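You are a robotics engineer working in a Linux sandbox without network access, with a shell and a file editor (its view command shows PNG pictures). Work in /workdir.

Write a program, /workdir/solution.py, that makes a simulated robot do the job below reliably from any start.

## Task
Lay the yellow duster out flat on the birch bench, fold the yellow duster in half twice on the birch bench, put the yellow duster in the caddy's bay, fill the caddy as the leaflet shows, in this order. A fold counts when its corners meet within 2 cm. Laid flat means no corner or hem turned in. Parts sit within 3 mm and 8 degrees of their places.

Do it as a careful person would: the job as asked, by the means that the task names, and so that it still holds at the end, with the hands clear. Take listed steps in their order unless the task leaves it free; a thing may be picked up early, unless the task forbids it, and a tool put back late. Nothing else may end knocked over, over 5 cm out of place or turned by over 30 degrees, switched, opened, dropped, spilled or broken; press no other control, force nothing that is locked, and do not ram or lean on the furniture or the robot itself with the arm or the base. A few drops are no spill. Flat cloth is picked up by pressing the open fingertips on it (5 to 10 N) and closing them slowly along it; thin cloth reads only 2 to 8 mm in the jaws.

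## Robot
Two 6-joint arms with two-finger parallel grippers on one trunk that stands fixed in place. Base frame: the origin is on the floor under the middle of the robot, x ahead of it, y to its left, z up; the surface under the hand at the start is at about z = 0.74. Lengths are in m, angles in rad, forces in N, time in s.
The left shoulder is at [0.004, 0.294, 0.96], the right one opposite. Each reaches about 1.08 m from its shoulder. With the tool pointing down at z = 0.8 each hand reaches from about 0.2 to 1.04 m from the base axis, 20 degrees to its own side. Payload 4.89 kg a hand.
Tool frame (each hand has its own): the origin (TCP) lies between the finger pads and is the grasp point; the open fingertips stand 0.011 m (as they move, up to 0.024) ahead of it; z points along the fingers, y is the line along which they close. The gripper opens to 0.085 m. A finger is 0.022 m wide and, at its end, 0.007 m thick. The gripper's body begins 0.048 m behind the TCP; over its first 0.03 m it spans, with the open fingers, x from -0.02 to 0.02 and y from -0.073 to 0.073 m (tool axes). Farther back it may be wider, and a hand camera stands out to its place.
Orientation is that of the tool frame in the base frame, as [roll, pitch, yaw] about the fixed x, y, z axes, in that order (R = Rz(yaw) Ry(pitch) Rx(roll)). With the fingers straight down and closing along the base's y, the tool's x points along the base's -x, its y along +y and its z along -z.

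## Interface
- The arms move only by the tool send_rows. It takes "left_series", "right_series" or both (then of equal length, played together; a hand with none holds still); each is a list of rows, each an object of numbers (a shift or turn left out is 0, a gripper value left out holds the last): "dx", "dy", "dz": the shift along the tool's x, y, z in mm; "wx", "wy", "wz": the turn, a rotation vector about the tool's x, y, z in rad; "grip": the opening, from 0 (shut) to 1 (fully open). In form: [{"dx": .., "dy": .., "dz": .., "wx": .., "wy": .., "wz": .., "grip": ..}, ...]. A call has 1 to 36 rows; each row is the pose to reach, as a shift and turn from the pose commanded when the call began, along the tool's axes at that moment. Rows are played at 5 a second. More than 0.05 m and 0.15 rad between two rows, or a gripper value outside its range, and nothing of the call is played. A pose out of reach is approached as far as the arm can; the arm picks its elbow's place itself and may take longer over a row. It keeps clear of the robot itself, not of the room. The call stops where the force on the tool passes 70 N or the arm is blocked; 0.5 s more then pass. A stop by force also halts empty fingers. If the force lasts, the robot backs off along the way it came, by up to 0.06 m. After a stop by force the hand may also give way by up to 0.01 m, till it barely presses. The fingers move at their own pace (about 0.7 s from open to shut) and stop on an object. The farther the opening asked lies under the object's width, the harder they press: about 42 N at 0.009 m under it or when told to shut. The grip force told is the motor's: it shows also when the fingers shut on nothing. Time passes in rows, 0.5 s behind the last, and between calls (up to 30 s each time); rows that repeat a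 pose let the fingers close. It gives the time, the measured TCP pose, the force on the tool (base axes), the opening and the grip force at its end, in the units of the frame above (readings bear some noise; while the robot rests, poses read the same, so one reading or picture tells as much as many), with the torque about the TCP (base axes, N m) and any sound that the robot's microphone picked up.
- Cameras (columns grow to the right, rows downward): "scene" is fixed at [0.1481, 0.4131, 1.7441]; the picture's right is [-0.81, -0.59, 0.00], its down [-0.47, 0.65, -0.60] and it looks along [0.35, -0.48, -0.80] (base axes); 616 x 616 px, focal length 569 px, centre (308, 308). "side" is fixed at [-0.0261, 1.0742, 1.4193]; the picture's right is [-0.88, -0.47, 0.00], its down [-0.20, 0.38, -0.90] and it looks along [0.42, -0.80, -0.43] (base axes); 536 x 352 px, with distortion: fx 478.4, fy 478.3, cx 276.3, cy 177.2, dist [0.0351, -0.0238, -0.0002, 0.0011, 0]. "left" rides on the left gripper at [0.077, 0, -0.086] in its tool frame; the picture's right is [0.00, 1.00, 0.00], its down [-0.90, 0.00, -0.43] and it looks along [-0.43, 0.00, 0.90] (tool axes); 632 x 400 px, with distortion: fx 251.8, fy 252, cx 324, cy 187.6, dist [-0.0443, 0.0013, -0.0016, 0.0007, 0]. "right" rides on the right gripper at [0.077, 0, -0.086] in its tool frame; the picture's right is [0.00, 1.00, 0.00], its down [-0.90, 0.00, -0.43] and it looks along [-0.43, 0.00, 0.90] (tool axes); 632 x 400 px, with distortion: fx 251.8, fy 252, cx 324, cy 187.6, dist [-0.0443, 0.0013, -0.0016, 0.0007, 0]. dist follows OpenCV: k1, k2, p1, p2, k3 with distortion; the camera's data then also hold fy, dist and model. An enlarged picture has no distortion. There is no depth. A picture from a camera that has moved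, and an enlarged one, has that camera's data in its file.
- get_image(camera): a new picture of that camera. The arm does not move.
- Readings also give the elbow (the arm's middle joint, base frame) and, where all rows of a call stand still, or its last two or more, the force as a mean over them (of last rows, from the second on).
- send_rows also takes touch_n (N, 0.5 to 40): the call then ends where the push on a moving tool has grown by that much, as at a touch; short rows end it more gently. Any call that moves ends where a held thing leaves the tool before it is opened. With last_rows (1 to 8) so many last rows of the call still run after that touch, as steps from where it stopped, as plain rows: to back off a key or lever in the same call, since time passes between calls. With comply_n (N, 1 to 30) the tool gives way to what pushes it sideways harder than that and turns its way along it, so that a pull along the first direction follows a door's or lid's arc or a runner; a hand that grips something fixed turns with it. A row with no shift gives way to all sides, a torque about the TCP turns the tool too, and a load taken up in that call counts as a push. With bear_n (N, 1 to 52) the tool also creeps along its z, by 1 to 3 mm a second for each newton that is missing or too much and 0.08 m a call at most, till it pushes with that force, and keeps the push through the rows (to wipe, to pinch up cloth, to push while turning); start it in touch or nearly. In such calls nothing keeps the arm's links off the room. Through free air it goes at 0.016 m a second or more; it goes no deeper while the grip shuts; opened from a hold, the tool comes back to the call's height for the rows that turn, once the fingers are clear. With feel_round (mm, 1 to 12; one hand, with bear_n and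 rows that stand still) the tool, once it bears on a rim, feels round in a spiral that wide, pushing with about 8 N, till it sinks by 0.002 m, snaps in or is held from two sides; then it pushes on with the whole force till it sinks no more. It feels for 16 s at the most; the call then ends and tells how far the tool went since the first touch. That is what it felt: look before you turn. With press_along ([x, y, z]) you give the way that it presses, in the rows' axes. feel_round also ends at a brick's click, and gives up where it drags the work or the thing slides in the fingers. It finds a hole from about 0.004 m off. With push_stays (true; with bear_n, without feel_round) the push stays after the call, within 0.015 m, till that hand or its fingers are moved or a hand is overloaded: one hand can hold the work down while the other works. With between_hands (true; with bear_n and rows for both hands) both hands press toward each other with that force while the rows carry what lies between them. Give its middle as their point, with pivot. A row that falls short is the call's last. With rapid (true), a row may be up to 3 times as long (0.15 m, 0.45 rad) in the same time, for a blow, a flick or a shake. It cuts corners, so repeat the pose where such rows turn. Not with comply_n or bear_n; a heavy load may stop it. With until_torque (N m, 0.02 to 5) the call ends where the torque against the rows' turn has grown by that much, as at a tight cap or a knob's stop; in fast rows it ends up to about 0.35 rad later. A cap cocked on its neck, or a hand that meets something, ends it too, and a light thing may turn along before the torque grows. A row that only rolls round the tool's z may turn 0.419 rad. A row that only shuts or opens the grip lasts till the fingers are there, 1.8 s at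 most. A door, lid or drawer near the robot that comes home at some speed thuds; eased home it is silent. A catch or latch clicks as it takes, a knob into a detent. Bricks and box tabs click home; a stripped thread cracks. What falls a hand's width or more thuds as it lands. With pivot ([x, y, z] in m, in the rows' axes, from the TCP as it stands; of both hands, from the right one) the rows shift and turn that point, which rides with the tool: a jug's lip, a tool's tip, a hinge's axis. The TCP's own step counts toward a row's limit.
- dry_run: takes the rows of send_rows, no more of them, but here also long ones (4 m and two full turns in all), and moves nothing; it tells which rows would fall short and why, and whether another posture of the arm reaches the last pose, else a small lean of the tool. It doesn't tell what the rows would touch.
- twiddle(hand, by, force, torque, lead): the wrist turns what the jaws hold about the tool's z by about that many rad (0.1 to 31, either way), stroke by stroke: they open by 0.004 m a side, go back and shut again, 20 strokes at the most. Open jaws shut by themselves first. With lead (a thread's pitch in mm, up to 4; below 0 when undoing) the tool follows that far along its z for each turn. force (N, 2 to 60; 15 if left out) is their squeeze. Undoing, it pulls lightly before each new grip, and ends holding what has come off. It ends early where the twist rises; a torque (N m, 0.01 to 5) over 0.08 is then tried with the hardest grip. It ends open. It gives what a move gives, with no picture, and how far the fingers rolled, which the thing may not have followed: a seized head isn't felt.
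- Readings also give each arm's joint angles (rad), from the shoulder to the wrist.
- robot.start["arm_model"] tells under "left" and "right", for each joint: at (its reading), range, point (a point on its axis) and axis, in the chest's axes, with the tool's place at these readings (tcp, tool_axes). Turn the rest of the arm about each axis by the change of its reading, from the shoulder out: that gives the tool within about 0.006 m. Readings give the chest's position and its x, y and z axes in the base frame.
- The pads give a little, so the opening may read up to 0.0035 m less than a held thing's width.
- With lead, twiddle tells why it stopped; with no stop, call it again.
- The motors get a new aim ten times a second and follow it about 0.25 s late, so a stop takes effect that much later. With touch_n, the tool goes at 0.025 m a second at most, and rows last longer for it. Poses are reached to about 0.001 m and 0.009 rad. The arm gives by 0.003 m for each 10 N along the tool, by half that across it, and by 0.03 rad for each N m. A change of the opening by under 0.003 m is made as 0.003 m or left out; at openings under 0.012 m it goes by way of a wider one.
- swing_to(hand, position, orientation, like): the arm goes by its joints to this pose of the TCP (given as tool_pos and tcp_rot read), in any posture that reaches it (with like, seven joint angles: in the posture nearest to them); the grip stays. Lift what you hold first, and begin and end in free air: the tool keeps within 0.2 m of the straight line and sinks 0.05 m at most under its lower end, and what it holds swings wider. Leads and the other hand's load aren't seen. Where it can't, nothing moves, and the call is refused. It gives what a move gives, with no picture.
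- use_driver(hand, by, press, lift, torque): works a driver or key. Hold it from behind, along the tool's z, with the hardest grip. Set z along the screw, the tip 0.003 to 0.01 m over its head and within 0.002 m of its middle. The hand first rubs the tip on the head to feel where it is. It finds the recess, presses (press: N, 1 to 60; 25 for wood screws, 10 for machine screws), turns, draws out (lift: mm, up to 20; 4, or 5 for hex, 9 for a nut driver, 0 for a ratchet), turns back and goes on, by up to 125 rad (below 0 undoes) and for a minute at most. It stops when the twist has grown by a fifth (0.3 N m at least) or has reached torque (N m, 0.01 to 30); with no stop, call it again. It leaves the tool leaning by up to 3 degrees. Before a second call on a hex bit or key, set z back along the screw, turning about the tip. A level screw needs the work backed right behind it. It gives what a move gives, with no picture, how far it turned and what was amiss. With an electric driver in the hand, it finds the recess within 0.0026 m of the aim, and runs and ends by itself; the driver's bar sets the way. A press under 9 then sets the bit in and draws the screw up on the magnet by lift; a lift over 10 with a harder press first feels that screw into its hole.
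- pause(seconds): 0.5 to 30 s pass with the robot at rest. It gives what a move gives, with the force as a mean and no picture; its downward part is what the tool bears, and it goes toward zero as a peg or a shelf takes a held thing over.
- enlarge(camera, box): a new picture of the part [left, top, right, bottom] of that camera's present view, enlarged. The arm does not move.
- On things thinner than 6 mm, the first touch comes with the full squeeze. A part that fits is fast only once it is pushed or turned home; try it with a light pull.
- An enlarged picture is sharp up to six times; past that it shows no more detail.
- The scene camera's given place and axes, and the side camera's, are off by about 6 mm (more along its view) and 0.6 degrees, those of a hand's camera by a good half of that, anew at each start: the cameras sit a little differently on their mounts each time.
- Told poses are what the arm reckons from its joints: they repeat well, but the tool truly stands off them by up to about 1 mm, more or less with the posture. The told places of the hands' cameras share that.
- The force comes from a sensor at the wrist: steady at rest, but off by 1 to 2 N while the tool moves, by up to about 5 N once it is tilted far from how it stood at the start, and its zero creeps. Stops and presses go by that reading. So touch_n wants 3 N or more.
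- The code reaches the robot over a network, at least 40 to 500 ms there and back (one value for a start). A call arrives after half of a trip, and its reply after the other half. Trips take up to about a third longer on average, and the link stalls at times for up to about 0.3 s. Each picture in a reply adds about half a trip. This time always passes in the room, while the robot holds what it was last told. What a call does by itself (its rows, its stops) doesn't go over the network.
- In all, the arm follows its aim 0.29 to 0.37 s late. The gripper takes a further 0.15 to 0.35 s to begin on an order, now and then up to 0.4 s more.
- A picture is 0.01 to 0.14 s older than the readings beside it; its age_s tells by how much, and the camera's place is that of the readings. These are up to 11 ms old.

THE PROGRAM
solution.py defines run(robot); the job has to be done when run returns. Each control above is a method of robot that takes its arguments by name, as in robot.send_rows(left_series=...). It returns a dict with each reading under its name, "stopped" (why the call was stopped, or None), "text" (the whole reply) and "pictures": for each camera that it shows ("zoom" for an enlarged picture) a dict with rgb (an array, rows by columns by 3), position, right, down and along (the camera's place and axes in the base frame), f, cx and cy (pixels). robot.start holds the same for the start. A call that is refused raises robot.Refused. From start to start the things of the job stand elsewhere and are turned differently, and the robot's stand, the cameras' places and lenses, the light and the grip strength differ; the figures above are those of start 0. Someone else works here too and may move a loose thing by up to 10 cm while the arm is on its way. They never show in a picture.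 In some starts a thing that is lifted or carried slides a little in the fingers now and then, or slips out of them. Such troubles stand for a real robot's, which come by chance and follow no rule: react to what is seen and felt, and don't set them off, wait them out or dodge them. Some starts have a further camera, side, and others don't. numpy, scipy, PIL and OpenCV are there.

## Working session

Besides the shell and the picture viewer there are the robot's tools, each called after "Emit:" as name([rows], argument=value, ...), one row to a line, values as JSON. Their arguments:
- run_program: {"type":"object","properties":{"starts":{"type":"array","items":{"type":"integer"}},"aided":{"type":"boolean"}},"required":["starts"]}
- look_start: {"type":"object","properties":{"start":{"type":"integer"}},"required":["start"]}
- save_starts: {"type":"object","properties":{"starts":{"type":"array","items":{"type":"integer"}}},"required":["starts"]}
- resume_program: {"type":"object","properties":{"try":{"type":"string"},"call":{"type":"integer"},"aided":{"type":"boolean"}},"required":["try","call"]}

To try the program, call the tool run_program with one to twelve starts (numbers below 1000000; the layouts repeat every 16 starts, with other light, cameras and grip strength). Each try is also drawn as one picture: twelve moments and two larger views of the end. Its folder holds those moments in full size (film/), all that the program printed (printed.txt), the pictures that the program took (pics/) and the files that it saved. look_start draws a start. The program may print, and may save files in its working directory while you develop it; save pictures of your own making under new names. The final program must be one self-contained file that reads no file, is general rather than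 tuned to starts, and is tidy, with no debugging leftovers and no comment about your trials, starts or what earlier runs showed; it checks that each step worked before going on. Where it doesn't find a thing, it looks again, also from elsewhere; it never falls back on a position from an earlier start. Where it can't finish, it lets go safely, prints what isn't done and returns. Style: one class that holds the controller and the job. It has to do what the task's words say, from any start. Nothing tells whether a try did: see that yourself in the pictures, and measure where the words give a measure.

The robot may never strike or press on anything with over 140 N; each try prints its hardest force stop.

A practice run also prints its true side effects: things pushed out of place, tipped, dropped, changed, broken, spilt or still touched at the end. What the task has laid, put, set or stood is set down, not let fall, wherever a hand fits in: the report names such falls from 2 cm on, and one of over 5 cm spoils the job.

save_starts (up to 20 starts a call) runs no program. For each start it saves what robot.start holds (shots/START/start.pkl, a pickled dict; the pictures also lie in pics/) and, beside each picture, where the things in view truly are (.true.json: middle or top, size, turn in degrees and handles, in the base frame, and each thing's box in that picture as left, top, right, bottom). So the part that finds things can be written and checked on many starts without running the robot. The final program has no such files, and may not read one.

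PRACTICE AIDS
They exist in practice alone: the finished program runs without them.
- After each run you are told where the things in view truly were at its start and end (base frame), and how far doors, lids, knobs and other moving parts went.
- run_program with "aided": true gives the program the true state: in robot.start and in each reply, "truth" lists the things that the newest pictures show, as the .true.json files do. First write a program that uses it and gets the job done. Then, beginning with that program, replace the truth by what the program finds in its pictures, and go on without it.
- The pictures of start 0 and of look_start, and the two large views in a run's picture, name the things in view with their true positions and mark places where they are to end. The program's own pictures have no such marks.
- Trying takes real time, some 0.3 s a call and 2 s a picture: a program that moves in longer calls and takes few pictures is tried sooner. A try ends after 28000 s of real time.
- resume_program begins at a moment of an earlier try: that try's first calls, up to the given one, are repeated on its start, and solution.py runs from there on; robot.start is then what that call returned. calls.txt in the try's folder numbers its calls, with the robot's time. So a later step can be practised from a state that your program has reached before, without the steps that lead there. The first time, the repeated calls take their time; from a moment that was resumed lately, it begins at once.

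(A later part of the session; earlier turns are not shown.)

Emit:
run_program(starts=[160,161,162,148,150,151,152,154,155,156,157,159], aided=true)

```text
start 160: the program ran to its end; ended at 1503 s after 616 calls; force stops 0; side effects: none; picture: runs/054_start160/film.png
truly, at the start (base frame, m): yellow duster middle [0.462, 0.335, 0.758], its own corners [[0.462, 0.3, 0.741], [0.361, 0.349, 0.751], [0.391, 0.268, 0.77], [0.593, 0.308, 0.741]], 29% lying open; birch bench top [0.685, 0.07, 0.74], turned 90.0 degrees; caddy's bay top [0.522, 0.105, 0.747], turned -40.0 degrees; finishing caddy middle [0.479, 0.053, 0.754], turned -40.0 degrees; pine stain bottle middle [0.529, -0.273, 0.783], turned -105.0 degrees; cherry stain bottle middle [0.432, -0.406, 0.752], turned 2.0 degrees; mahogany stain bottle middle [0.37, -0.171, 0.783], turned -170.0 degrees; walnut stain bottle middle [0.302, -0.306, 0.752], turned -90.0 degrees; ebony stain bottle middle [0.435, -0.335, 0.783], turned 110.0 degrees; clear wax jar middle [0.374, -0.246, 0.772], turned -3.0 degrees; dark wax jar middle [0.51, -0.205, 0.772], turned -90.0 degrees; gilt cream jar middle [0.44, -0.27, 0.772], turned -90.0 degrees; stubby wax brush middle [0.58, -0.238, 0.81], turned -90.0 degrees; stubby wax brush middle [0.58, -0.302, 0.81], turned -90.0 degrees; caddy leaflet middle [0.799, 0.128, 0.873], turned -97.0 degrees; stain board middle [0.475, -0.27, 0.756], turned -90.0 degrees
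truly, at the end (base frame, m): yellow duster middle [0.548, 0.342, 0.75], its own corners [[0.541, 0.51, 0.741], [0.527, 0.347, 0.747], [0.515, 0.365, 0.741], [0.44, 0.275, 0.755]], 33% lying open; birch bench top [0.685, 0.07, 0.74], turned 90.0 degrees; caddy's bay top [0.522, 0.105, 0.747], turned -40.0 degrees; finishing caddy middle [0.479, 0.053, 0.754], turned -40.0 degrees; pine stain bottle middle [0.529, -0.273, 0.783], turned -105.0 degrees; cherry stain bottle middle [0.432, -0.406, 0.752], turned 2.0 degrees; mahogany stain bottle middle [0.37, -0.171, 0.783], turned -170.0 degrees; walnut stain bottle middle [0.302, -0.306, 0.752], turned -90.0 degrees; ebony stain bottle middle [0.435, -0.335, 0.783], turned 110.0 degrees; clear wax jar middle [0.374, -0.246, 0.772], turned -3.0 degrees; dark wax jar middle [0.51, -0.205, 0.772], turned -90.0 degrees; gilt cream jar middle [0.44, -0.27, 0.772], turned -90.0 degrees; stubby wax brush middle [0.58, -0.238, 0.81], turned -90.0 degrees; stubby wax brush middle [0.58, -0.302, 0.81], turned -90.0 degrees; stain board middle [0.475, -0.27, 0.756], turned -90.0 degrees; teal t-shirt middle [0.653, 0.595, 0.774], its own corners (two of the hem, then the upper outer ends) [[0.722, 0.595, 0.742], [0.666, 0.595, 0.741], [0.625, 0.689, 0.741], [0.712, 0.513, 0.745]], the middle of its top edge [0.56, 0.604, 0.742], 21% lying open
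Not done: the duster isn't laid flat; the duster isn't folded; the duster isn't folded a second time; the duster isn't in the bay; the pine stain bottle isn't in its socket; the cherry stain bottle isn't in its socket; the mahogany stain bottle isn't in its socket; the walnut stain bottle isn't in its socket; the ebony stain bottle isn't in its socket; the clear wax jar isn't in its socket; the dark wax jar isn't in its socket; the gilt cream jar isn't in its socket; the first brush isn't in its socket; the second brush isn't in its socket.

start 161: the program ran to its end; ended at 1780 s after 760 calls; force stops 0; side effects: none; picture: runs/054_start161/film.png
truly, at the start (base frame, m): yellow duster middle [0.619, 0.317, 0.757], its own corners [[0.61, 0.281, 0.741], [0.542, 0.321, 0.741], [0.64, 0.234, 0.753], [0.755, 0.308, 0.741]], 28% lying open; birch bench top [0.785, 0.07, 0.74], turned 90.0 degrees; caddy's bay top [0.663, -0.039, 0.747], turned -93.0 degrees; finishing caddy middle [0.596, -0.035, 0.754], turned -93.0 degrees; pine stain bottle middle [0.392, -0.202, 0.752], turned -85.0 degrees; cherry stain bottle middle [0.599, -0.264, 0.783], turned -96.0 degrees; mahogany stain bottle middle [0.449, -0.282, 0.783], turned 129.0 degrees; walnut stain bottle middle [0.746, -0.178, 0.752], turned -89.0 degrees; ebony stain bottle middle [0.479, -0.238, 0.783], turned -180.0 degrees; clear wax jar middle [0.476, -0.42, 0.759], turned -3.0 degrees; dark wax jar middle [0.569, -0.336, 0.772], turned 140.0 degrees; gilt cream jar middle [0.648, -0.364, 0.772], turned 82.0 degrees; stubby wax brush middle [0.68, -0.238, 0.81], turned -90.0 degrees; stubby wax brush middle [0.68, -0.302, 0.81], turned -90.0 degrees; caddy leaflet middle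 [0.906, 0.075, 0.873], turned -86.0 degrees; stain board middle [0.575, -0.27, 0.756], turned -90.0 degrees
truly, at the end (base frame, m): yellow duster middle [0.665, -0.021, 0.754], its own corners [[0.6, -0.096, 0.748], [0.599, -0.09, 0.757], [0.619, -0.085, 0.748], [0.612, -0.078, 0.748]], 26% lying open; birch bench top [0.785, 0.07, 0.74], turned 90.0 degrees; caddy's bay top [0.663, -0.039, 0.747], turned -93.0 degrees; finishing caddy middle [0.596, -0.035, 0.754], turned -93.0 degrees; pine stain bottle middle [0.545, 0.044, 0.78], turned 68.0 degrees; cherry stain bottle middle [0.543, 0.005, 0.78], turned -9.0 degrees; mahogany stain bottle middle [0.541, -0.032, 0.78], turned -173.0 degrees; walnut stain bottle middle [0.539, -0.07, 0.78], turned -142.0 degrees; ebony stain bottle middle [0.537, -0.108, 0.78], turned -93.0 degrees; clear wax jar middle [0.478, 0.02, 0.769], turned -29.0 degrees; dark wax jar middle [0.475, -0.029, 0.769], turned -132.0 degrees; gilt cream jar middle [0.472, -0.076, 0.769], turned 139.0 degrees; stubby wax brush middle [0.469, -0.115, 0.807], turned -3.0 degrees; stubby wax brush middle [0.479, 0.058, 0.807], turned 42.0 degrees; stain board middle [0.575, -0.27, 0.756], turned -90.0 degrees
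The duster lies folded in the bay and the caddy is filled.

start 162: the program ran to its end; ended at 1402 s after 561 calls; force stops 0; side effects: none; picture: runs/054_start162/film.png
truly, at the start (base frame, m): yellow duster middle [0.564, 0.318, 0.753], its own corners [[0.543, 0.283, 0.741], [0.468, 0.325, 0.741], [0.623, 0.28, 0.764], [0.702, 0.315, 0.741]], 28% lying open; birch bench top [0.685, 0.07, 0.74], turned 90.0 degrees; caddy's bay top [0.538, 0.026, 0.747], turned -83.0 degrees; finishing caddy middle [0.471, 0.018, 0.754], turned -83.0 degrees; pine stain bottle middle [0.307, -0.283, 0.752], turned 90.0 degrees; cherry stain bottle middle [0.645, -0.187, 0.752], turned 89.0 degrees; mahogany stain bottle middle [0.5, -0.176, 0.783], turned -108.0 degrees; walnut stain bottle middle [0.643, -0.343, 0.752], turned 88.0 degrees; ebony stain bottle middle [0.427, -0.267, 0.783], turned 143.0 degrees; clear wax jar middle [0.353, -0.224, 0.772], turned -81.0 degrees; dark wax jar middle [0.485, -0.339, 0.772], turned -111.0 degrees; gilt cream jar middle [0.513, -0.24, 0.772], turned -21.0 degrees; stubby wax brush middle [0.58, -0.238, 0.81], turned -90.0 degrees; stubby wax brush middle [0.58, -0.302, 0.81], turned -90.0 degrees; caddy leaflet middle [0.812, 0.062, 0.873], turned -85.0 degrees; stain board middle [0.475, -0.27, 0.756], turned -90.0 degrees
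truly, at the end (base frame, m): yellow duster middle [0.535, 0.025, 0.75], its own corners [[0.463, 0.086, 0.755], [0.461, 0.074, 0.748], [0.467, 0.084, 0.748], [0.464, 0.085, 0.749]], 26% lying open; birch bench top [0.685, 0.07, 0.74], turned 90.0 degrees; caddy's bay top [0.538, 0.026, 0.747], turned -83.0 degrees; finishing caddy middle [0.471, 0.018, 0.754], turned -83.0 degrees; pine stain bottle middle [0.408, 0.088, 0.78], turned 25.0 degrees; cherry stain bottle middle [0.412, 0.05, 0.78], turned 131.0 degrees; mahogany stain bottle middle [0.417, 0.012, 0.78], turned -26.0 degrees; walnut stain bottle middle [0.421, -0.026, 0.78], turned 70.0 degrees; ebony stain bottle middle [0.426, -0.063, 0.78], turned -120.0 degrees; clear wax jar middle [0.344, 0.052, 0.769], turned 1.0 degrees; dark wax jar middle [0.351, 0.004, 0.769], turned -14.0 degrees; gilt cream jar middle [0.356, -0.043, 0.769], turned 76.0 degrees; stubby wax brush middle [0.36, -0.082, 0.807], turned 7.0 degrees; stubby wax brush middle [0.34, 0.09, 0.807], turned 67.0 degrees; stain board middle [0.475, -0.27, 0.756], turned -90.0 degrees; teal t-shirt middle [0.653, 0.595, 0.774], its own corners (two of the hem, then the upper outer ends) [[0.722, 0.595, 0.742], [0.666, 0.595, 0.741], [0.625, 0.689, 0.741], [0.712, 0.513, 0.745]], the middle of its top edge [0.562, 0.601, 0.741], 21% lying open
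The duster lies folded in the bay and the caddy is filled.

start 148: the program ran to its end; ended at 1503 s after 647 calls; force stops 2, the hardest at 84 N; side effects: none; picture: runs/054_start148/film.png
truly, at the start (base frame, m): yellow duster middle [0.628, 0.272, 0.755], its own corners [[0.626, 0.248, 0.741], [0.516, 0.257, 0.743], [0.605, 0.319, 0.77], [0.721, 0.241, 0.741]], 23% lying open; birch bench top [0.785, 0.02, 0.74], turned 90.0 degrees; caddy's bay top [0.65, 0.024, 0.747], turned -85.0 degrees; finishing caddy middle [0.583, 0.018, 0.754], turned -85.0 degrees; pine stain bottle middle [0.497, -0.31, 0.783], turned -16.0 degrees; cherry stain bottle middle [0.541, -0.235, 0.783], turned 113.0 degrees; mahogany stain bottle middle [0.59, -0.37, 0.783], turned 111.0 degrees; walnut stain bottle middle [0.632, -0.239, 0.783], turned -135.0 degrees; ebony stain bottle middle [0.699, -0.226, 0.783], turned 118.0 degrees; clear wax jar middle [0.496, -0.376, 0.772], turned -92.0 degrees; dark wax jar middle [0.632, -0.315, 0.772], turned -17.0 degrees; gilt cream jar middle [0.563, -0.314, 0.772], turned -92.0 degrees; stubby wax brush middle [0.704, -0.287, 0.81], turned -92.0 degrees; stubby wax brush middle [0.702, -0.351, 0.81], turned -92.0 degrees; stain board middle [0.598, -0.315, 0.756], turned -92.0 degrees
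truly, at the end (base frame, m): yellow duster middle [0.626, 0.312, 0.748], its own corners [[0.551, 0.396, 0.741], [0.663, 0.26, 0.741], [0.504, 0.236, 0.741], [0.608, 0.417, 0.741]], 41% lying open; birch bench top [0.785, 0.02, 0.74], turned 90.0 degrees; caddy's bay top [0.65, 0.02, 0.747], turned -86.0 degrees; finishing caddy middle [0.583, 0.016, 0.754], turned -86.0 degrees; pine stain bottle middle [0.497, -0.31, 0.783], turned -16.0 degrees; cherry stain bottle middle [0.541, -0.235, 0.783], turned 113.0 degrees; mahogany stain bottle middle [0.59, -0.37, 0.783], turned 111.0 degrees; walnut stain bottle middle [0.632, -0.239, 0.783], turned -135.0 degrees; ebony stain bottle middle [0.699, -0.226, 0.783], turned 118.0 degrees; clear wax jar middle [0.496, -0.376, 0.772], turned -92.0 degrees; dark wax jar middle [0.632, -0.315, 0.772], turned -17.0 degrees; gilt cream jar middle [0.563, -0.314, 0.772], turned -92.0 degrees; stubby wax brush middle [0.704, -0.287, 0.81], turned -92.0 degrees; stubby wax brush middle [0.702, -0.351, 0.81], turned -92.0 degrees; stain board middle [0.598, -0.315, 0.756], turned -92.0 degrees
Not done: the duster isn't laid flat; the duster isn't folded; the duster isn't folded a second time; the duster isn't in the bay; the pine stain bottle isn't in its socket; the cherry stain bottle isn't in its socket; the mahogany stain bottle isn't in its socket; the walnut stain bottle isn't in its socket; the ebony stain bottle isn't in its socket; the clear wax jar isn't in its socket; the dark wax jar isn't in its socket; the gilt cream jar isn't in its socket; the first brush isn't in its socket; the second brush isn't in its socket.

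start 150: the program ran to its end; ended at 1393 s after 594 calls; force stops 0; side effects: none; picture: runs/054_start150/film.png
truly, at the start (base frame, m): yellow duster middle [0.546, 0.308, 0.755], its own corners [[0.557, 0.287, 0.741], [0.465, 0.302, 0.77], [0.462, 0.249, 0.755], [0.666, 0.28, 0.741]], 31% lying open; birch bench top [0.685, 0.07, 0.74], turned 90.0 degrees; caddy's bay top [0.553, 0.011, 0.747], turned -99.0 degrees; finishing caddy middle [0.487, 0.022, 0.754], turned -99.0 degrees; pine stain bottle middle [0.443, -0.336, 0.783], turned -147.0 degrees; cherry stain bottle middle [0.532, -0.347, 0.783], turned 83.0 degrees; mahogany stain bottle middle [0.301, -0.175, 0.752], turned -97.0 degrees; walnut stain bottle middle [0.347, -0.28, 0.783], turned -76.0 degrees; ebony stain bottle middle [0.435, -0.182, 0.783], turned -122.0 degrees; clear wax jar middle [0.343, -0.344, 0.772], turned 28.0 degrees; dark wax jar middle [0.506, -0.255, 0.772], turned 28.0 degrees; gilt cream jar middle [0.42, -0.249, 0.772], turned 124.0 degrees; stubby wax brush middle [0.58, -0.238, 0.81], turned -90.0 degrees; stubby wax brush middle [0.58, -0.302, 0.81], turned -90.0 degrees; stain board middle [0.475, -0.27, 0.756], turned -90.0 degrees; caddy leaflet middle [0.816, 0.001, 0.873], turned -82.0 degrees
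truly, at the end (base frame, m): yellow duster middle [0.551, 0.018, 0.75], its own corners [[0.481, -0.042, 0.751], [0.48, -0.03, 0.748], [0.472, -0.028, 0.758], [0.479, -0.035, 0.759]], 27% lying open; birch bench top [0.685, 0.07, 0.74], turned 90.0 degrees; caddy's bay top [0.552, 0.012, 0.747], turned -99.0 degrees; finishing caddy middle [0.486, 0.023, 0.754], turned -99.0 degrees; pine stain bottle middle [0.444, 0.107, 0.78], turned -51.0 degrees; cherry stain bottle middle [0.438, 0.07, 0.78], turned 149.0 degrees; mahogany stain bottle middle [0.432, 0.032, 0.78], turned 129.0 degrees; walnut stain bottle middle [0.426, -0.005, 0.78], turned -40.0 degrees; ebony stain bottle middle [0.419, -0.044, 0.78], turned -56.0 degrees; clear wax jar middle [0.373, 0.09, 0.769], turned 124.0 degrees; dark wax jar middle [0.366, 0.043, 0.769], turned 109.0 degrees; gilt cream jar middle [0.358, -0.004, 0.769], turned -155.0 degrees; stubby wax brush middle [0.352, -0.043, 0.807], turned -9.0 degrees; stubby wax brush middle [0.38, 0.128, 0.807], turned 36.0 degrees; stain board middle [0.475, -0.27, 0.756], turned -90.0 degrees; teal t-shirt middle [0.653, 0.595, 0.774], its own corners (two of the hem, then the upper outer ends) [[0.722, 0.595, 0.742], [0.666, 0.595, 0.741], [0.625, 0.689, 0.741], [0.712, 0.513, 0.745]], the middle of its top edge [0.562, 0.601, 0.741], 21% lying open
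The duster lies folded in the bay and the caddy is filled.

start 151: the program ran to its end; ended at 1446 s after 610 calls; force stops 0; side effects: none; picture: runs/054_start151/film.png
truly, at the start (base frame, m): yellow duster middle [0.557, 0.267, 0.754], its own corners [[0.544, 0.231, 0.741], [0.465, 0.274, 0.741], [0.482, 0.222, 0.767], [0.705, 0.248, 0.741]], 32% lying open; birch bench top [0.735, 0.07, 0.74], turned 90.0 degrees; caddy's bay top [0.479, -0.004, 0.747], turned 86.0 degrees; finishing caddy middle [0.546, -0.008, 0.754], turned 86.0 degrees; pine stain bottle middle [0.636, -0.186, 0.783], turned 86.0 degrees; cherry stain bottle middle [0.554, -0.137, 0.765], turned -174.0 degrees; mahogany stain bottle middle [0.574, -0.237, 0.783], turned -46.0 degrees; walnut stain bottle middle [0.682, -0.415, 0.752], turned -1.0 degrees; ebony stain bottle middle [0.483, -0.297, 0.783], turned 103.0 degrees; clear wax jar middle [0.492, -0.196, 0.772], turned -109.0 degrees; dark wax jar middle [0.559, -0.344, 0.772], turned -10.0 degrees; gilt cream jar middle [0.347, -0.201, 0.759], turned 86.0 degrees; stubby wax brush middle [0.637, -0.238, 0.81], turned -92.0 degrees; stubby wax brush middle [0.635, -0.302, 0.81], turned -92.0 degrees; stain board middle [0.531, -0.267, 0.756], turned -92.0 degrees; caddy leaflet middle [0.861, 0.074, 0.873], turned -86.0 degrees
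truly, at the end (base frame, m): yellow duster middle [0.515, 0.324, 0.744], its own corners [[0.6, 0.42, 0.741], [0.433, 0.48, 0.741], [0.356, 0.226, 0.741], [0.618, 0.171, 0.741]], 83% lying open; birch bench top [0.735, 0.07, 0.74], turned 90.0 degrees; caddy's bay top [0.479, -0.004, 0.747], turned 86.0 degrees; finishing caddy middle [0.546, -0.008, 0.754], turned 86.0 degrees; pine stain bottle middle [0.636, -0.186, 0.783], turned 86.0 degrees; cherry stain bottle middle [0.554, -0.137, 0.765], turned -174.0 degrees; mahogany stain bottle middle [0.574, -0.237, 0.783], turned -46.0 degrees; walnut stain bottle middle [0.682, -0.415, 0.752], turned -1.0 degrees; ebony stain bottle middle [0.483, -0.297, 0.783], turned 103.0 degrees; clear wax jar middle [0.492, -0.196, 0.772], turned -109.0 degrees; dark wax jar middle [0.559, -0.344, 0.772], turned -10.0 degrees; gilt cream jar middle [0.347, -0.201, 0.759], turned 86.0 degrees; stubby wax brush middle [0.637, -0.238, 0.81], turned -92.0 degrees; stubby wax brush middle [0.635, -0.302, 0.81], turned -92.0 degrees; stain board middle [0.531, -0.267, 0.756], turned -92.0 degrees
Not done: the duster isn't laid flat; the duster isn't folded; the duster isn't folded a second time; the duster isn't in the bay; the pine stain bottle isn't in its socket; the cherry stain bottle isn't in its socket; the mahogany stain bottle isn't in its socket; the walnut stain bottle isn't in its socket; the ebony stain bottle isn't in its socket; the clear wax jar isn't in its socket; the dark wax jar isn't in its socket; the gilt cream jar isn't in its socket; the first brush isn't in its socket; the second brush isn't in its socket.

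start 152: the program ran to its end; ended at 1571 s after 643 calls; force stops 0; side effects: none; picture: runs/054_start152/film.png
truly, at the start (base frame, m): yellow duster middle [0.491, 0.196, 0.756], its own corners [[0.501, 0.173, 0.751], [0.404, 0.172, 0.764], [0.41, 0.18, 0.758], [0.625, 0.194, 0.741]], 27% lying open; birch bench top [0.735, -0.03, 0.74], turned 90.0 degrees; caddy's bay top [0.549, -0.137, 0.747], turned -173.0 degrees; finishing caddy middle [0.541, -0.07, 0.754], turned -173.0 degrees; pine stain bottle middle [0.647, -0.507, 0.752], turned 5.0 degrees; cherry stain bottle middle [0.652, -0.28, 0.783], turned 148.0 degrees; mahogany stain bottle middle [0.487, -0.347, 0.783], turned 131.0 degrees; walnut stain bottle middle [0.508, -0.299, 0.783], turned -49.0 degrees; ebony stain bottle middle [0.562, -0.372, 0.783], turned -19.0 degrees; clear wax jar middle [0.391, -0.518, 0.759], turned 180.0 degrees; dark wax jar middle [0.488, -0.465, 0.772], turned 72.0 degrees; gilt cream jar middle [0.413, -0.377, 0.772], turned -62.0 degrees; stubby wax brush middle [0.63, -0.338, 0.81], turned -90.0 degrees; stubby wax brush middle [0.63, -0.402, 0.81], turned -90.0 degrees; stain board middle [0.525, -0.37, 0.756], turned -90.0 degrees; caddy leaflet middle [0.857, -0.029, 0.873], turned -81.0 degrees
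truly, at the end (base frame, m): yellow duster middle [0.59, -0.134, 0.756], its own corners [[0.525, -0.08, 0.75], [0.529, -0.081, 0.752], [0.513, -0.083, 0.754], [0.518, -0.08, 0.76]], 23% lying open; birch bench top [0.735, -0.03, 0.74], turned 90.0 degrees; caddy's bay top [0.549, -0.137, 0.747], turned -173.0 degrees; finishing caddy middle [0.542, -0.07, 0.754], turned -173.0 degrees; pine stain bottle middle [0.647, -0.507, 0.752], turned 5.0 degrees; cherry stain bottle middle [0.652, -0.28, 0.783], turned 148.0 degrees; mahogany stain bottle middle [0.487, -0.347, 0.783], turned 131.0 degrees; walnut stain bottle middle [0.508, -0.299, 0.783], turned -49.0 degrees; ebony stain bottle middle [0.562, -0.372, 0.783], turned -19.0 degrees; clear wax jar middle [0.391, -0.518, 0.759], turned 180.0 degrees; dark wax jar middle [0.488, -0.465, 0.772], turned 72.0 degrees; gilt cream jar middle [0.413, -0.377, 0.772], turned -62.0 degrees; stubby wax brush middle [0.63, -0.338, 0.81], turned -90.0 degrees; stubby wax brush middle [0.63, -0.402, 0.81], turned -90.0 degrees; stain board middle [0.525, -0.37, 0.756], turned -90.0 degrees; teal t-shirt middle [0.703, 0.495, 0.774], its own corners (two of the hem, then the upper outer ends) [[0.772, 0.495, 0.742], [0.716, 0.495, 0.741], [0.675, 0.589, 0.741], [0.762, 0.413, 0.745]], the middle of its top edge [0.612, 0.501, 0.741], 21% lying open
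Not done: the duster isn't laid flat; the duster isn't folded; the duster isn't folded a second time; the duster isn't in the bay; the pine stain bottle isn't in its socket; the cherry stain bottle isn't in its socket; the mahogany stain bottle isn't in its socket; the walnut stain bottle isn't in its socket; the ebony stain bottle isn't in its socket; the clear wax jar isn't in its socket; the dark wax jar isn't in its socket; the gilt cream jar isn't in its socket; the first brush isn't in its socket; the second brush isn't in its socket.

start 154: the program ran to its end; ended at 1089 s after 456 calls; force stops 0; side effects: none; picture: runs/054_start154/film.png
truly, at the start (base frame, m): yellow duster middle [0.517, 0.228, 0.756], its own corners [[0.521, 0.203, 0.744], [0.434, 0.223, 0.741], [0.528, 0.167, 0.766], [0.654, 0.203, 0.741]], 29% lying open; birch bench top [0.685, 0.02, 0.74], turned 90.0 degrees; caddy's bay top [0.417, -0.087, 0.747], turned 176.0 degrees; finishing caddy middle [0.421, -0.02, 0.754], turned 176.0 degrees; pine stain bottle middle [0.391, -0.357, 0.783], turned -82.0 degrees; cherry stain bottle middle [0.453, -0.412, 0.783], turned 93.0 degrees; mahogany stain bottle middle [0.458, -0.261, 0.783], turned -150.0 degrees; walnut stain bottle middle [0.558, -0.407, 0.783], turned 169.0 degrees; ebony stain bottle middle [0.488, -0.342, 0.783], turned -11.0 degrees; clear wax jar middle [0.376, -0.414, 0.772], turned 133.0 degrees; dark wax jar middle [0.593, -0.254, 0.772], turned -109.0 degrees; gilt cream jar middle [0.348, -0.249, 0.772], turned -50.0 degrees; stubby wax brush middle [0.583, -0.304, 0.81], turned -93.0 degrees; stubby wax brush middle [0.58, -0.368, 0.81], turned -93.0 degrees; caddy leaflet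 middle [0.786, 0.079, 0.873], turned -83.0 degrees; stain board middle [0.477, -0.331, 0.756], turned -93.0 degrees
truly, at the end (base frame, m): yellow duster middle [0.406, -0.087, 0.752], its own corners [[0.471, -0.151, 0.757], [0.47, -0.154, 0.75], [0.466, -0.153, 0.748], [0.465, -0.149, 0.748]], 25% lying open; birch bench top [0.685, 0.02, 0.74], turned 90.0 degrees; caddy's bay top [0.417, -0.087, 0.747], turned 176.0 degrees; finishing caddy middle [0.421, -0.02, 0.754], turned 176.0 degrees; pine stain bottle middle [0.501, 0.03, 0.78], turned -130.0 degrees; cherry stain bottle middle [0.463, 0.032, 0.78], turned 103.0 degrees; mahogany stain bottle middle [0.425, 0.034, 0.78], turned -153.0 degrees; walnut stain bottle middle [0.387, 0.037, 0.78], turned 104.0 degrees; ebony stain bottle middle [0.349, 0.039, 0.78], turned 0.0 degrees; clear wax jar middle [0.477, 0.098, 0.769], turned 160.0 degrees; dark wax jar middle [0.429, 0.101, 0.769], turned -22.0 degrees; gilt cream jar middle [0.381, 0.105, 0.769], turned -54.0 degrees; stubby wax brush middle [0.343, 0.107, 0.807], turned -97.0 degrees; stubby wax brush middle [0.516, 0.096, 0.807], turned -37.0 degrees; stain board middle [0.477, -0.331, 0.756], turned -93.0 degrees; teal t-shirt middle [0.653, 0.545, 0.774], its own corners (two of the hem, then the upper outer ends) [[0.722, 0.545, 0.742], [0.666, 0.545, 0.741], [0.625, 0.639, 0.741], [0.712, 0.463, 0.745]], the middle of its top edge [0.562, 0.551, 0.741], 21% lying open
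The duster lies folded in the bay and the caddy is filled.

start 155: the program ran to its end; ended at 1319 s after 537 calls; force stops 0; side effects: none; picture: runs/054_start155/film.png
truly, at the start (base frame, m): yellow duster middle [0.528, 0.302, 0.753], its own corners [[0.513, 0.263, 0.741], [0.453, 0.31, 0.741], [0.585, 0.351, 0.744], [0.662, 0.277, 0.741]], 25% lying open; birch bench top [0.685, 0.07, 0.74], turned 90.0 degrees; caddy's bay top [0.551, -0.002, 0.747], turned -94.0 degrees; finishing caddy middle [0.484, 0.004, 0.754], turned -94.0 degrees; pine stain bottle middle [0.568, -0.349, 0.783], turned 7.0 degrees; cherry stain bottle middle [0.529, -0.309, 0.783], turned 73.0 degrees; mahogany stain bottle middle [0.429, -0.133, 0.752], turned -179.0 degrees; walnut stain bottle middle [0.476, -0.353, 0.783], turned -165.0 degrees; ebony stain bottle middle [0.517, -0.166, 0.783], turned 54.0 degrees; clear wax jar middle [0.513, -0.24, 0.772], turned -127.0 degrees; dark wax jar middle [0.286, -0.265, 0.759], turned -88.0 degrees; gilt cream jar middle [0.43, -0.216, 0.772], turned -108.0 degrees; stubby wax brush middle [0.568, -0.231, 0.81], turned -89.0 degrees; stubby wax brush middle [0.57, -0.295, 0.81], turned -89.0 degrees; caddy leaflet middle [0.777, -0.007, 0.873], turned -88.0 degrees; stain board middle [0.464, -0.266, 0.756], turned -89.0 degrees
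truly, at the end (base frame, m): yellow duster middle [0.551, -0.003, 0.751], its own corners [[0.492, 0.072, 0.753], [0.496, 0.066, 0.751], [0.483, 0.057, 0.748], [0.496, 0.065, 0.761]], 27% lying open; birch bench top [0.685, 0.07, 0.74], turned 90.0 degrees; caddy's bay top [0.551, -0.001, 0.747], turned -94.0 degrees; finishing caddy middle [0.485, 0.004, 0.754], turned -94.0 degrees; pine stain bottle middle [0.436, 0.083, 0.78], turned 153.0 degrees; cherry stain bottle middle [0.433, 0.045, 0.78], turned 144.0 degrees; mahogany stain bottle middle [0.43, 0.008, 0.78], turned -127.0 degrees; walnut stain bottle middle [0.427, -0.03, 0.78], turned -64.0 degrees; ebony stain bottle middle [0.424, -0.068, 0.78], turned 140.0 degrees; clear wax jar middle [0.367, 0.061, 0.769], turned -41.0 degrees; dark wax jar middle [0.363, 0.014, 0.769], turned 171.0 degrees; gilt cream jar middle [0.36, -0.035, 0.769], turned -37.0 degrees; stubby wax brush middle [0.356, -0.074, 0.807], turned -3.0 degrees; stubby wax brush middle [0.37, 0.1, 0.807], turned 42.0 degrees; stain board middle [0.464, -0.266, 0.756], turned -89.0 degrees; teal t-shirt middle [0.654, 0.595, 0.774], its own corners (two of the hem, then the upper outer ends) [[0.723, 0.595, 0.742], [0.666, 0.595, 0.741], [0.625, 0.689, 0.741], [0.713, 0.513, 0.745]], the middle of its top edge [0.563, 0.6, 0.741], 21% lying open
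The duster lies folded in the bay and the caddy is filled.

start 156: the program ran to its end; ended at 1932 s after 771 calls; force stops 0; side effects: none; picture: runs/054_start156/film.png
truly, at the start (base frame, m): yellow duster middle [0.584, 0.229, 0.755], its own corners [[0.583, 0.206, 0.754], [0.502, 0.213, 0.741], [0.584, 0.167, 0.746], [0.725, 0.217, 0.741]], 27% lying open; birch bench top [0.785, 0.02, 0.74], turned 90.0 degrees; caddy's bay top [0.632, 0.006, 0.747], turned -86.0 degrees; finishing caddy middle [0.565, 0.001, 0.754], turned -86.0 degrees; pine stain bottle middle [0.52, -0.235, 0.783], turned -125.0 degrees; cherry stain bottle middle [0.611, -0.417, 0.783], turned -132.0 degrees; mahogany stain bottle middle [0.404, -0.246, 0.752], turned -87.0 degrees; walnut stain bottle middle [0.547, -0.318, 0.783], turned -106.0 degrees; ebony stain bottle middle [0.707, -0.391, 0.783], turned -41.0 degrees; clear wax jar middle [0.457, -0.322, 0.772], turned -129.0 degrees; dark wax jar middle [0.633, -0.228, 0.772], turned 153.0 degrees; gilt cream jar middle [0.629, -0.332, 0.772], turned -144.0 degrees; stubby wax brush middle [0.679, -0.285, 0.81], turned -87.0 degrees; stubby wax brush middle [0.682, -0.349, 0.81], turned -87.0 degrees; stain board middle [0.576, -0.322, 0.756], turned -87.0 degrees; caddy leaflet middle [0.928, -0.005, 0.873], turned -85.0 degrees
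truly, at the end (base frame, m): yellow duster middle [0.539, 0.295, 0.742], its own corners [[0.406, 0.434, 0.741], [0.663, 0.418, 0.742], [0.672, 0.153, 0.742], [0.43, 0.182, 0.77]], 94% lying open; birch bench top [0.785, 0.02, 0.74], turned 90.0 degrees; caddy's bay top [0.63, -0.005, 0.747], turned -88.0 degrees; finishing caddy middle [0.563, -0.007, 0.754], turned -88.0 degrees; pine stain bottle middle [0.52, -0.235, 0.783], turned -125.0 degrees; cherry stain bottle middle [0.611, -0.417, 0.783], turned -132.0 degrees; mahogany stain bottle middle [0.404, -0.246, 0.752], turned -87.0 degrees; walnut stain bottle middle [0.547, -0.318, 0.783], turned -106.0 degrees; ebony stain bottle middle [0.707, -0.391, 0.783], turned -41.0 degrees; clear wax jar middle [0.457, -0.322, 0.772], turned -129.0 degrees; dark wax jar middle [0.633, -0.228, 0.772], turned 153.0 degrees; gilt cream jar middle [0.629, -0.332, 0.772], turned -144.0 degrees; stubby wax brush middle [0.679, -0.285, 0.81], turned -87.0 degrees; stubby wax brush middle [0.682, -0.349, 0.81], turned -87.0 degrees; stain board middle [0.576, -0.322, 0.756], turned -87.0 degrees
Not done: the duster isn't laid flat; the duster isn't folded; the duster isn't folded a second time; the duster isn't in the bay; the pine stain bottle isn't in its socket; the cherry stain bottle isn't in its socket; the mahogany stain bottle isn't in its socket; the walnut stain bottle isn't in its socket; the ebony stain bottle isn't in its socket; the clear wax jar isn't in its socket; the dark wax jar isn't in its socket; the gilt cream jar isn't in its socket; the first brush isn't in its socket; the second brush isn't in its socket.

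start 157: the program ran to its end; ended at 1777 s after 730 calls; force stops 0; side effects: none; picture: runs/054_start157/film.png
truly, at the start (base frame, m): yellow duster middle [0.498, 0.248, 0.759], its own corners [[0.512, 0.235, 0.741], [0.418, 0.231, 0.741], [0.429, 0.172, 0.748], [0.63, 0.217, 0.741]], 31% lying open; birch bench top [0.735, 0.02, 0.74], turned 90.0 degrees; caddy's bay top [0.571, 0.089, 0.747], turned -35.0 degrees; finishing caddy middle [0.532, 0.035, 0.754], turned -35.0 degrees; pine stain bottle middle [0.349, -0.236, 0.752], turned -91.0 degrees; cherry stain bottle middle [0.456, -0.35, 0.783], turned -90.0 degrees; mahogany stain bottle middle [0.493, -0.315, 0.783], turned 179.0 degrees; walnut stain bottle middle [0.408, -0.319, 0.783], turned -178.0 degrees; ebony stain bottle middle [0.456, -0.227, 0.783], turned 2.0 degrees; clear wax jar middle [0.394, -0.378, 0.772], turned -23.0 degrees; dark wax jar middle [0.52, -0.369, 0.772], turned -146.0 degrees; gilt cream jar middle [0.649, -0.392, 0.772], turned 92.0 degrees; stubby wax brush middle [0.63, -0.288, 0.81], turned -90.0 degrees; stubby wax brush middle [0.63, -0.352, 0.81], turned -90.0 degrees; stain board middle [0.525, -0.32, 0.756], turned -90.0 degrees; caddy leaflet middle [0.858, 0.037, 0.873], turned -91.0 degrees
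truly, at the end (base frame, m): yellow duster middle [0.578, 0.364, 0.745], its own corners [[0.559, 0.242, 0.744], [0.584, 0.499, 0.747], [0.573, 0.49, 0.746], [0.574, 0.258, 0.742]], 32% lying open; birch bench top [0.735, 0.02, 0.74], turned 90.0 degrees; caddy's bay top [0.542, 0.074, 0.747], turned -45.0 degrees; finishing caddy middle [0.495, 0.026, 0.754], turned -45.0 degrees; pine stain bottle middle [0.349, -0.236, 0.752], turned -91.0 degrees; cherry stain bottle middle [0.456, -0.35, 0.783], turned -90.0 degrees; mahogany stain bottle middle [0.493, -0.315, 0.783], turned 179.0 degrees; walnut stain bottle middle [0.408, -0.319, 0.783], turned -178.0 degrees; ebony stain bottle middle [0.456, -0.227, 0.783], turned 2.0 degrees; clear wax jar middle [0.394, -0.378, 0.772], turned -23.0 degrees; dark wax jar middle [0.52, -0.369, 0.772], turned -146.0 degrees; gilt cream jar middle [0.649, -0.392, 0.772], turned 92.0 degrees; stubby wax brush middle [0.63, -0.288, 0.81], turned -90.0 degrees; stubby wax brush middle [0.63, -0.352, 0.81], turned -90.0 degrees; stain board middle [0.525, -0.32, 0.756], turned -90.0 degrees
Not done: the duster isn't laid flat; the duster isn't folded; the duster isn't folded a second time; the duster isn't in the bay; the pine stain bottle isn't in its socket; the cherry stain bottle isn't in its socket; the mahogany stain bottle isn't in its socket; the walnut stain bottle isn't in its socket; the ebony stain bottle isn't in its socket; the clear wax jar isn't in its socket; the dark wax jar isn't in its socket; the gilt cream jar isn't in its socket; the first brush isn't in its socket; the second brush isn't in its socket.

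start 159: the program ran to its end; ended at 1300 s after 611 calls; force stops 0; side effects: none; picture: runs/054_start159/film.png
truly, at the start (base frame, m): yellow duster middle [0.599, 0.35, 0.756], its own corners [[0.588, 0.31, 0.741], [0.511, 0.343, 0.741], [0.551, 0.268, 0.773], [0.739, 0.335, 0.741]], 29% lying open; birch bench top [0.735, 0.07, 0.74], turned 90.0 degrees; caddy's bay top [0.602, 0.043, 0.747], turned -99.0 degrees; finishing caddy middle [0.536, 0.053, 0.754], turned -99.0 degrees; pine stain bottle middle [0.648, -0.205, 0.783], turned -121.0 degrees; cherry stain bottle middle [0.427, -0.345, 0.783], turned 84.0 degrees; mahogany stain bottle middle [0.4, -0.224, 0.783], turned 73.0 degrees; walnut stain bottle middle [0.562, -0.301, 0.783], turned -120.0 degrees; ebony stain bottle middle [0.549, -0.364, 0.783], turned -178.0 degrees; clear wax jar middle [0.39, -0.279, 0.772], turned -5.0 degrees; dark wax jar middle [0.555, -0.193, 0.772], turned 19.0 degrees; gilt cream jar middle [0.481, -0.27, 0.772], turned -93.0 degrees; stubby wax brush middle [0.622, -0.245, 0.81], turned -93.0 degrees; stubby wax brush middle [0.619, -0.309, 0.81], turned -93.0 degrees; stain board middle [0.516, -0.272, 0.756], turned -93.0 degrees; caddy leaflet middle [0.857, 0.058, 0.873], turned -98.0 degrees
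truly, at the end (base frame, m): yellow duster middle [0.605, 0.048, 0.751], its own corners [[0.534, -0.009, 0.749], [0.54, -0.004, 0.748], [0.527, -0.006, 0.753], [0.53, -0.007, 0.75]], 26% lying open; birch bench top [0.735, 0.07, 0.74], turned 90.0 degrees; caddy's bay top [0.602, 0.043, 0.747], turned -99.0 degrees; finishing caddy middle [0.536, 0.053, 0.754], turned -99.0 degrees; pine stain bottle middle [0.493, 0.137, 0.78], turned -85.0 degrees; cherry stain bottle middle [0.487, 0.099, 0.78], turned -180.0 degrees; mahogany stain bottle middle [0.482, 0.061, 0.78], turned 94.0 degrees; walnut stain bottle middle [0.476, 0.024, 0.78], turned -53.0 degrees; ebony stain bottle middle [0.47, -0.014, 0.78], turned -83.0 degrees; clear wax jar middle [0.423, 0.119, 0.769], turned 76.0 degrees; dark wax jar middle [0.415, 0.072, 0.769], turned 101.0 degrees; gilt cream jar middle [0.407, 0.024, 0.769], turned -12.0 degrees; stubby wax brush middle [0.402, -0.014, 0.807], turned -12.0 degrees; stubby wax brush middle [0.428, 0.157, 0.807], turned 48.0 degrees; stain board middle [0.516, -0.272, 0.756], turned -93.0 degrees
The duster lies folded in the bay and the caddy is filled.
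```

```bash
cd /workdir/dev; timeout 60 python3 -u sm.py 054; grep -h WALL ../runs/054_start161/log.txt | tail -3
```

```text
148 turn=.4: #0:.23 E #1:.64 E #2:.94[.937 g7 k4] t*2 #3:.95[.951 g2 k1] E #4:.97[.959 g21 k-31] E #5:.94[.949 g11 k21] D #6:.98[.971 g13 k-8] t*2 #7:.97[.964 g5 k2]/S1 F #8:.51[h3 g4]/S2 s #9:.53[h7 g4]/S2 G #10:.27[h11 q23 t23 g7]/S3 s #11:.26[h12 q24 t24 g7]/S3 B #12:.23[h17 q19 t19 g8] r #13:.27 X #14:.36 X (9,5,9,2) (8,8) #15:.29 X #16:.42 E #17:.73 E #18:.86 D #19:.89 E #20:.82 D #21:.82 E #22:.94[.945 g16 k-2] t*2 #23:.95[.951 g13 k-7] E #24:.86 E #25:.81 D #26:.82 E !row 6 (left hand): the force on the tool passed i !row 7 (left hand): the force on the tool passed i TR:the arms were stopped: stopped in row 7 (left hand): the for #27:.40 E #28:.41 [645 1496] RESULT 0 [647 1503] RESULT ["the duster isn't laid flat", "the duster isn't folded", "the duster isn't folded a second time", "th

150 turn=.4,high=.05: #0:.31 E (9,2,9,2) #1:.90 dry*6 E #2:.80 d0 E #3:.65 dry E #4:.87 D #5:.95[.950 g16 k-16] t*2 #6:.97[.970 g10 k-1] E #7:.72 E #8:.96[.959 g8 k-2] t*2 #9:.97[.964 g5 k-1]/S1 F #10:.49[h8 g4]/S2 s #11:.52[h8 g9]/S2 G #12:.26[h5 q9 t15 g4]/S3 s #13:.26[h6 q9 t10 g5]/S3 B #14:.27[h13 q19 t21 g8]/S4 [345 844] RESULT 4 !right hand out of reach, approached as far as the arm can: r [594 1393] RESULT []

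151 turn=.4,high=.05: #0:.32 E #1:.91 E #2:.83 D #3:.94[.943 g20 k-37] !row 4 (left hand): LOST;  t*2 #4:.93[.931 g15 k-43] E #5:.81 D #6:.93[.927 g19 k30] !row 4 (left hand): LOST;  t*2 #7:.94[.940 g12 k33] E #8:.53 E #9:.93[.924 g12 k-5] E #10:.94[.936 g22 k-23] D #11:.95[.959 g12 k-4] !row 4 (left hand): LOST;  t*2 #12:.98[.970 g6 k-4]/S1 F #13:.49[h4 g5]/S2 s #14:.49[h9 g4]/S2 G #15:.27[h4 q10 t15 g5]/S3 s #16:.25[h4 q10 t11 g6]/S3 B (10,10) #17:.17[h5 q13 t32 g7] E !row 6 (left hand): LOST;  (0,0,0,0) !row 6 (left hand): LOST;  (5,8,0,7) (3,8,3,8) #18:.53 E #19:.54 X #20:.77 D #21:.79 r #22:.26 X #23:.38 X #24:.38 E #25:.57 E (4,8,2,8) #26:.83 [608 1440] RESULT 0 [610 1446] RESULT ["the duster isn't laid flat", "the duster isn't folded", "the duster isn't folded a second time", "th

152 turn=.4: #0:.27 E #1:.55 X #2:.83 d0 E #3:.82 d0 E #4:.93[.935 g10 k-1] !row 4 (left hand): LOST;  t*2 #5:.96[.959 g7 k4] E (2,8,2,8) #6:.96[.952 g22 k-33] E #7:.98[.975 g6 k6]/S1 !row 3 (left hand): LOST;  t*2 #8:.98[.975 g5 k2]/S1 F #9:.49[h5 g6]/S2 s #10:.49[h5 g9]/S2 G #11:.26[h8 q11 t18 g3]/S3 s #12:.24[h8 q11 t9 g4]/S3 B #13:.22[h4 q9 t49 g3] X !row 6 (left hand): LOST;  (7,7,0,6) !row 12 (right hand): LOST #14:.29 E #15:.30 X (5,1,2,0) #16:.20 X #17:.49 X #18:.80 d0 E #19:.81 D #20:.82 E !row 6 (right hand): LOST; (2,4,2,0) #21:.94[.949 g10 k3] t*2 #22:.97[.969 g6 k-4]/S1 F #23:.50[h9 g6]/S2 s #24:.51[h10 g9]/S2 G #25:.27[h8 q23 t16 g5]/S3 s #26:.24[h8 q23 t14 g6]/S3 B #27:.23[h8 q16 t49 g4] [641 1563] RESULT 0 [643 1571] RESULT ["the duster isn't laid flat", "the duster isn't folded", "the duster isn't folded a second time", "th

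154 turn=.4: #0:.29 E (4,9,2,9) #1:.63 E (0,2,0,2) (0,0)*2 #2:.66 E #3:.97[.977 g6 k-0]/S1 t*2 #4:.98[.981 g3 k-6]/S1 F #5:.49[h7 g3]/S2 s #6:.51[h8 g12]/S2 G #7:.27[h9 q16 t14 g4]/S3 s #8:.24[h8 q14 t11 g5]/S3 B #9:.25[h8 q11 t36 g2]/S4 [240 602] RESULT 4 [456 1089] RESULT []

155 turn=.4,high=.05: #0:.25 E #1:.30 X #2:.53 E (0,6,0,2) #3:.94[.946 g8 k-18] D #4:.96[.970 g9 k-14] t*2 #5:.98[.980 g8 k-15]/S1 t #6:.99[.988 g8 k-9]/S1 t #7:.99[.990 g8 k-10]/S1 F #8:.51[h11 g2]/S2 s #9:.51[h19 g4]/S2 G #10:.26[h7 q11 t17 g3]/S3 s #11:.26[h7 q10 t11 g4]/S3 B (7,7) #12:.26[h17 q21 t24 g6]/S4 [280 691] RESULT 4 [537 1319] RESULT []

156 turn=0,high=.05: #0:.27 E #1:.62 X #2:.81 d0 E (2,7,2,1) #3:.84 D #4:.86 E #5:.88 D #6:.96[.963 g8 k-9]/S1 !row 3 (left hand): LOST;  t*2 #7:.96[.964 g5 k-3]/S1 F #8:.50[h11 g4]/S2 s #9:.50[h14 g3]/S2 s #10:.52[h14 g5]/S2 G #11:.27[h11 q16 t26 g10]/S3 s #12:.27[h20 q21 t24 g12]/S3 s #13:.25[h24 q26 t22 g12]/S3 s #14:.23[h26 q27 t22 g11] r #15:.24 X #16:.24 X #17:.28 X (2,8,2,7) #18:.26 X #19:.27 X #20:.23 X #21:.26 X #22:.28 X (0,8,0,2) #23:.68 E #24:.79 D #25:.79 E #26:.91 D #27:.91 E (2,6,2,0) #28:.93[.944 g30 k-40] D #29:.93[.945 g31 k-39] E #30:.92 E #31:.88 E #32:.89 D #33:.94[.945 g31 k-30] E #34:.94[.943 g24 k42] [769 1925] RESULT 0 [771 1932] RESULT ["the duster isn't laid flat", "the duster isn't folded", "the duster isn't folded a second time", "th

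157 turn=0: #0:.31 E (10,2,10,2) (10,8) (9,8) #1:.69 E #2:.98[.974 g5 k1]/S1 t*2 #3:.98[.976 g2 k8]/S1 t #4:.98[.983 g2 k4]/S1 F #5:.50[h7 g2]/S2 s #6:.51[h7 g2]/S2 G #7:.27[h8 q15 t21 g5]/S3 s #8:.27[h18 q23 t16 g13] E #9:.26[h17 g15] X (0,4,0,2) #10:.43 E #11:.64 E (0,2,0,2) !row 5 (left hand): LOST;  (0,0) #12:.82 d0 E #13:.95[.940 g8 k-0] t*2 #14:.96[.950 g4 k6] E #15:.95[.940 g7 k9] t*2 #16:.94[.937 g4 k5] E #17:.79 D #18:.79 E #19:.94[.938 g24 k-15] d0 E #20:.90 d0 E #21:.66 E #22:.96[.963 g8 k12]/S1 t*2 #23:.97[.969 g4 k12]/S1 t #24:.97[.972 g4 k11]/S1 t #25:.97[.974 g3 k8]/S1 F #26:.51[h11 g3]/S2 s #27:.51[h13 g3]/S2 s #28:.51[h13 g3]/S2 s #29:.51[h12 g2]/S2 s #30:.51[h12 g2]/S2 s #31:.51[h12 g2]/S2 s #32:.51[h13 g2]/S2 s #33:.51[h13 g3]/S2 X #34:.32[h22 g4] [728 1770] RESULT 0 [730 1776] RESULT ["the duster isn't laid flat", "the duster isn't folded", "the duster isn't folded a second time", "th

159 turn=.4: #0:.29 E #1:.88 D #2:.88 E #3:.86 d0 E #4:.92 d0 E #5:.88 D #6:.88 E !right hand out of reach, approached as far as the arm can: r !row 6 (right hand): LOST; (14,14,14,14) !right hand out of reach, approached as far as the arm can: r*2 (30,30,29,30) !right hand out of reach, approached as far as the arm can: r (24,26,24,25) #7:.87 d0 E #8:.76 E #9:.96[.955 g13 k8] !row 3 (left hand): LOST;  t*2 #10:.97[.974 g3 k-3]/S1 F !right hand out of reach, approached as far as the arm can: r TR:the arms were stopped: hand out of reach, approached as far  !right hand out of reach, approached as far as the arm can: r #11:.50[h17 g11]/S2 s #12:.51[h10 g4]/S2 s #13:.50[h14 g6]/S2 s #14:.51[h12 g3]/S2 G #15:.26[h7 q12 t18 g4]/S3 s #16:.27[h7 q11 t12 g4]/S3 B #17:.26[h8 q14 t21 g4]/S4 [394 866] RESULT 4 [611 1300] RESULT []

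160 turn=.4,high=.05: #0:.29 E #1:.48 X #2:.62 E #3:.63 E #4:.72 E dry #5:.90 d0 E #6:.97[.972 g16 k32] t*2 #7:.96[.970 g17 k21] dry*3 E #8:.78 D #9:.85 r #10:.27 dry*2 E #11:.39 E #12:.53 E #13:.52 X (2,1,2,1) #14:.71 E #15:.66 E #16:.79 D #17:.78 E #18:.81 d0 E (2,8,2,8) (8,8) dry #19:.96[.963 g9 k10] t*2 #20:.97[.972 g9 k8] E #21:.86 D #22:.92[.925 g23 k-17] r #23:.34 dry*18 E #24:.33 [614 1497] RESULT 0 [616 1503] RESULT ["the duster isn't laid flat", "the duster isn't folded", "the duster isn't folded a second time", "th

161 turn=0: #0:.28 E #1:.87 D #2:.87 E #3:.63 E #4:.56 X #5:.53 E (11,2,10,2) #6:.80 D #7:.81 E #8:.93[.927 g14 k15] t*2 #9:.93[.931 g12 k23] E #10:.94[.953 g11 k-7] !row 4 (left hand): LOST;  t*2 #11:.97[.958 g9 k-10] E #12:.93[.933 g14 k17] !row 3 (left hand): LOST;  t*2 #13:.92[.932 g9 k19] E #14:.97[.971 g7 k2]/S1 !row 4 (left hand): LOST;  t*2 #15:.96[.966 g3 k-4]/S1 F #16:.50[h8 g6]/S2 s #17:.50[h8 g8]/S2 G #18:.28[h9 q29 t19 g9]/S3 s #19:.26[h9 q29 t12 g8]/S3 B (8,8) #20:.26[h11 q22 t33 g7]/S4 [470 1114] RESULT 4 [760 1780] RESULT []

162 turn=.4,high=.05: #0:.28 X #1:.61 X #2:.81 d0 E #3:.79 D #4:.82 dry*2 E #5:.95[.958 g28 k28] D #6:.99[.985 g6 k-5]/S1 !row 4 (left hand): LOST;  t t0 #7:.99[.990 g6 k4]/S1 F #8:.52[h9 g3]/S2 s #9:.51[h9 g3]/S2 G #10:.25[h7 q10 t20 g3]/S3 s #11:.27[h7 q10 t10 g4]/S3 B #12:.26[h12 q14 t23 g4]/S4 [282 701] RESULT 4 [561 1402] RESULT []

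[431 1033] WALL 2734 2734 47 2734
[445 1064] WALL 2771 2771 48 2771
[470 1114] WALL 2910 2910 49 2910
```

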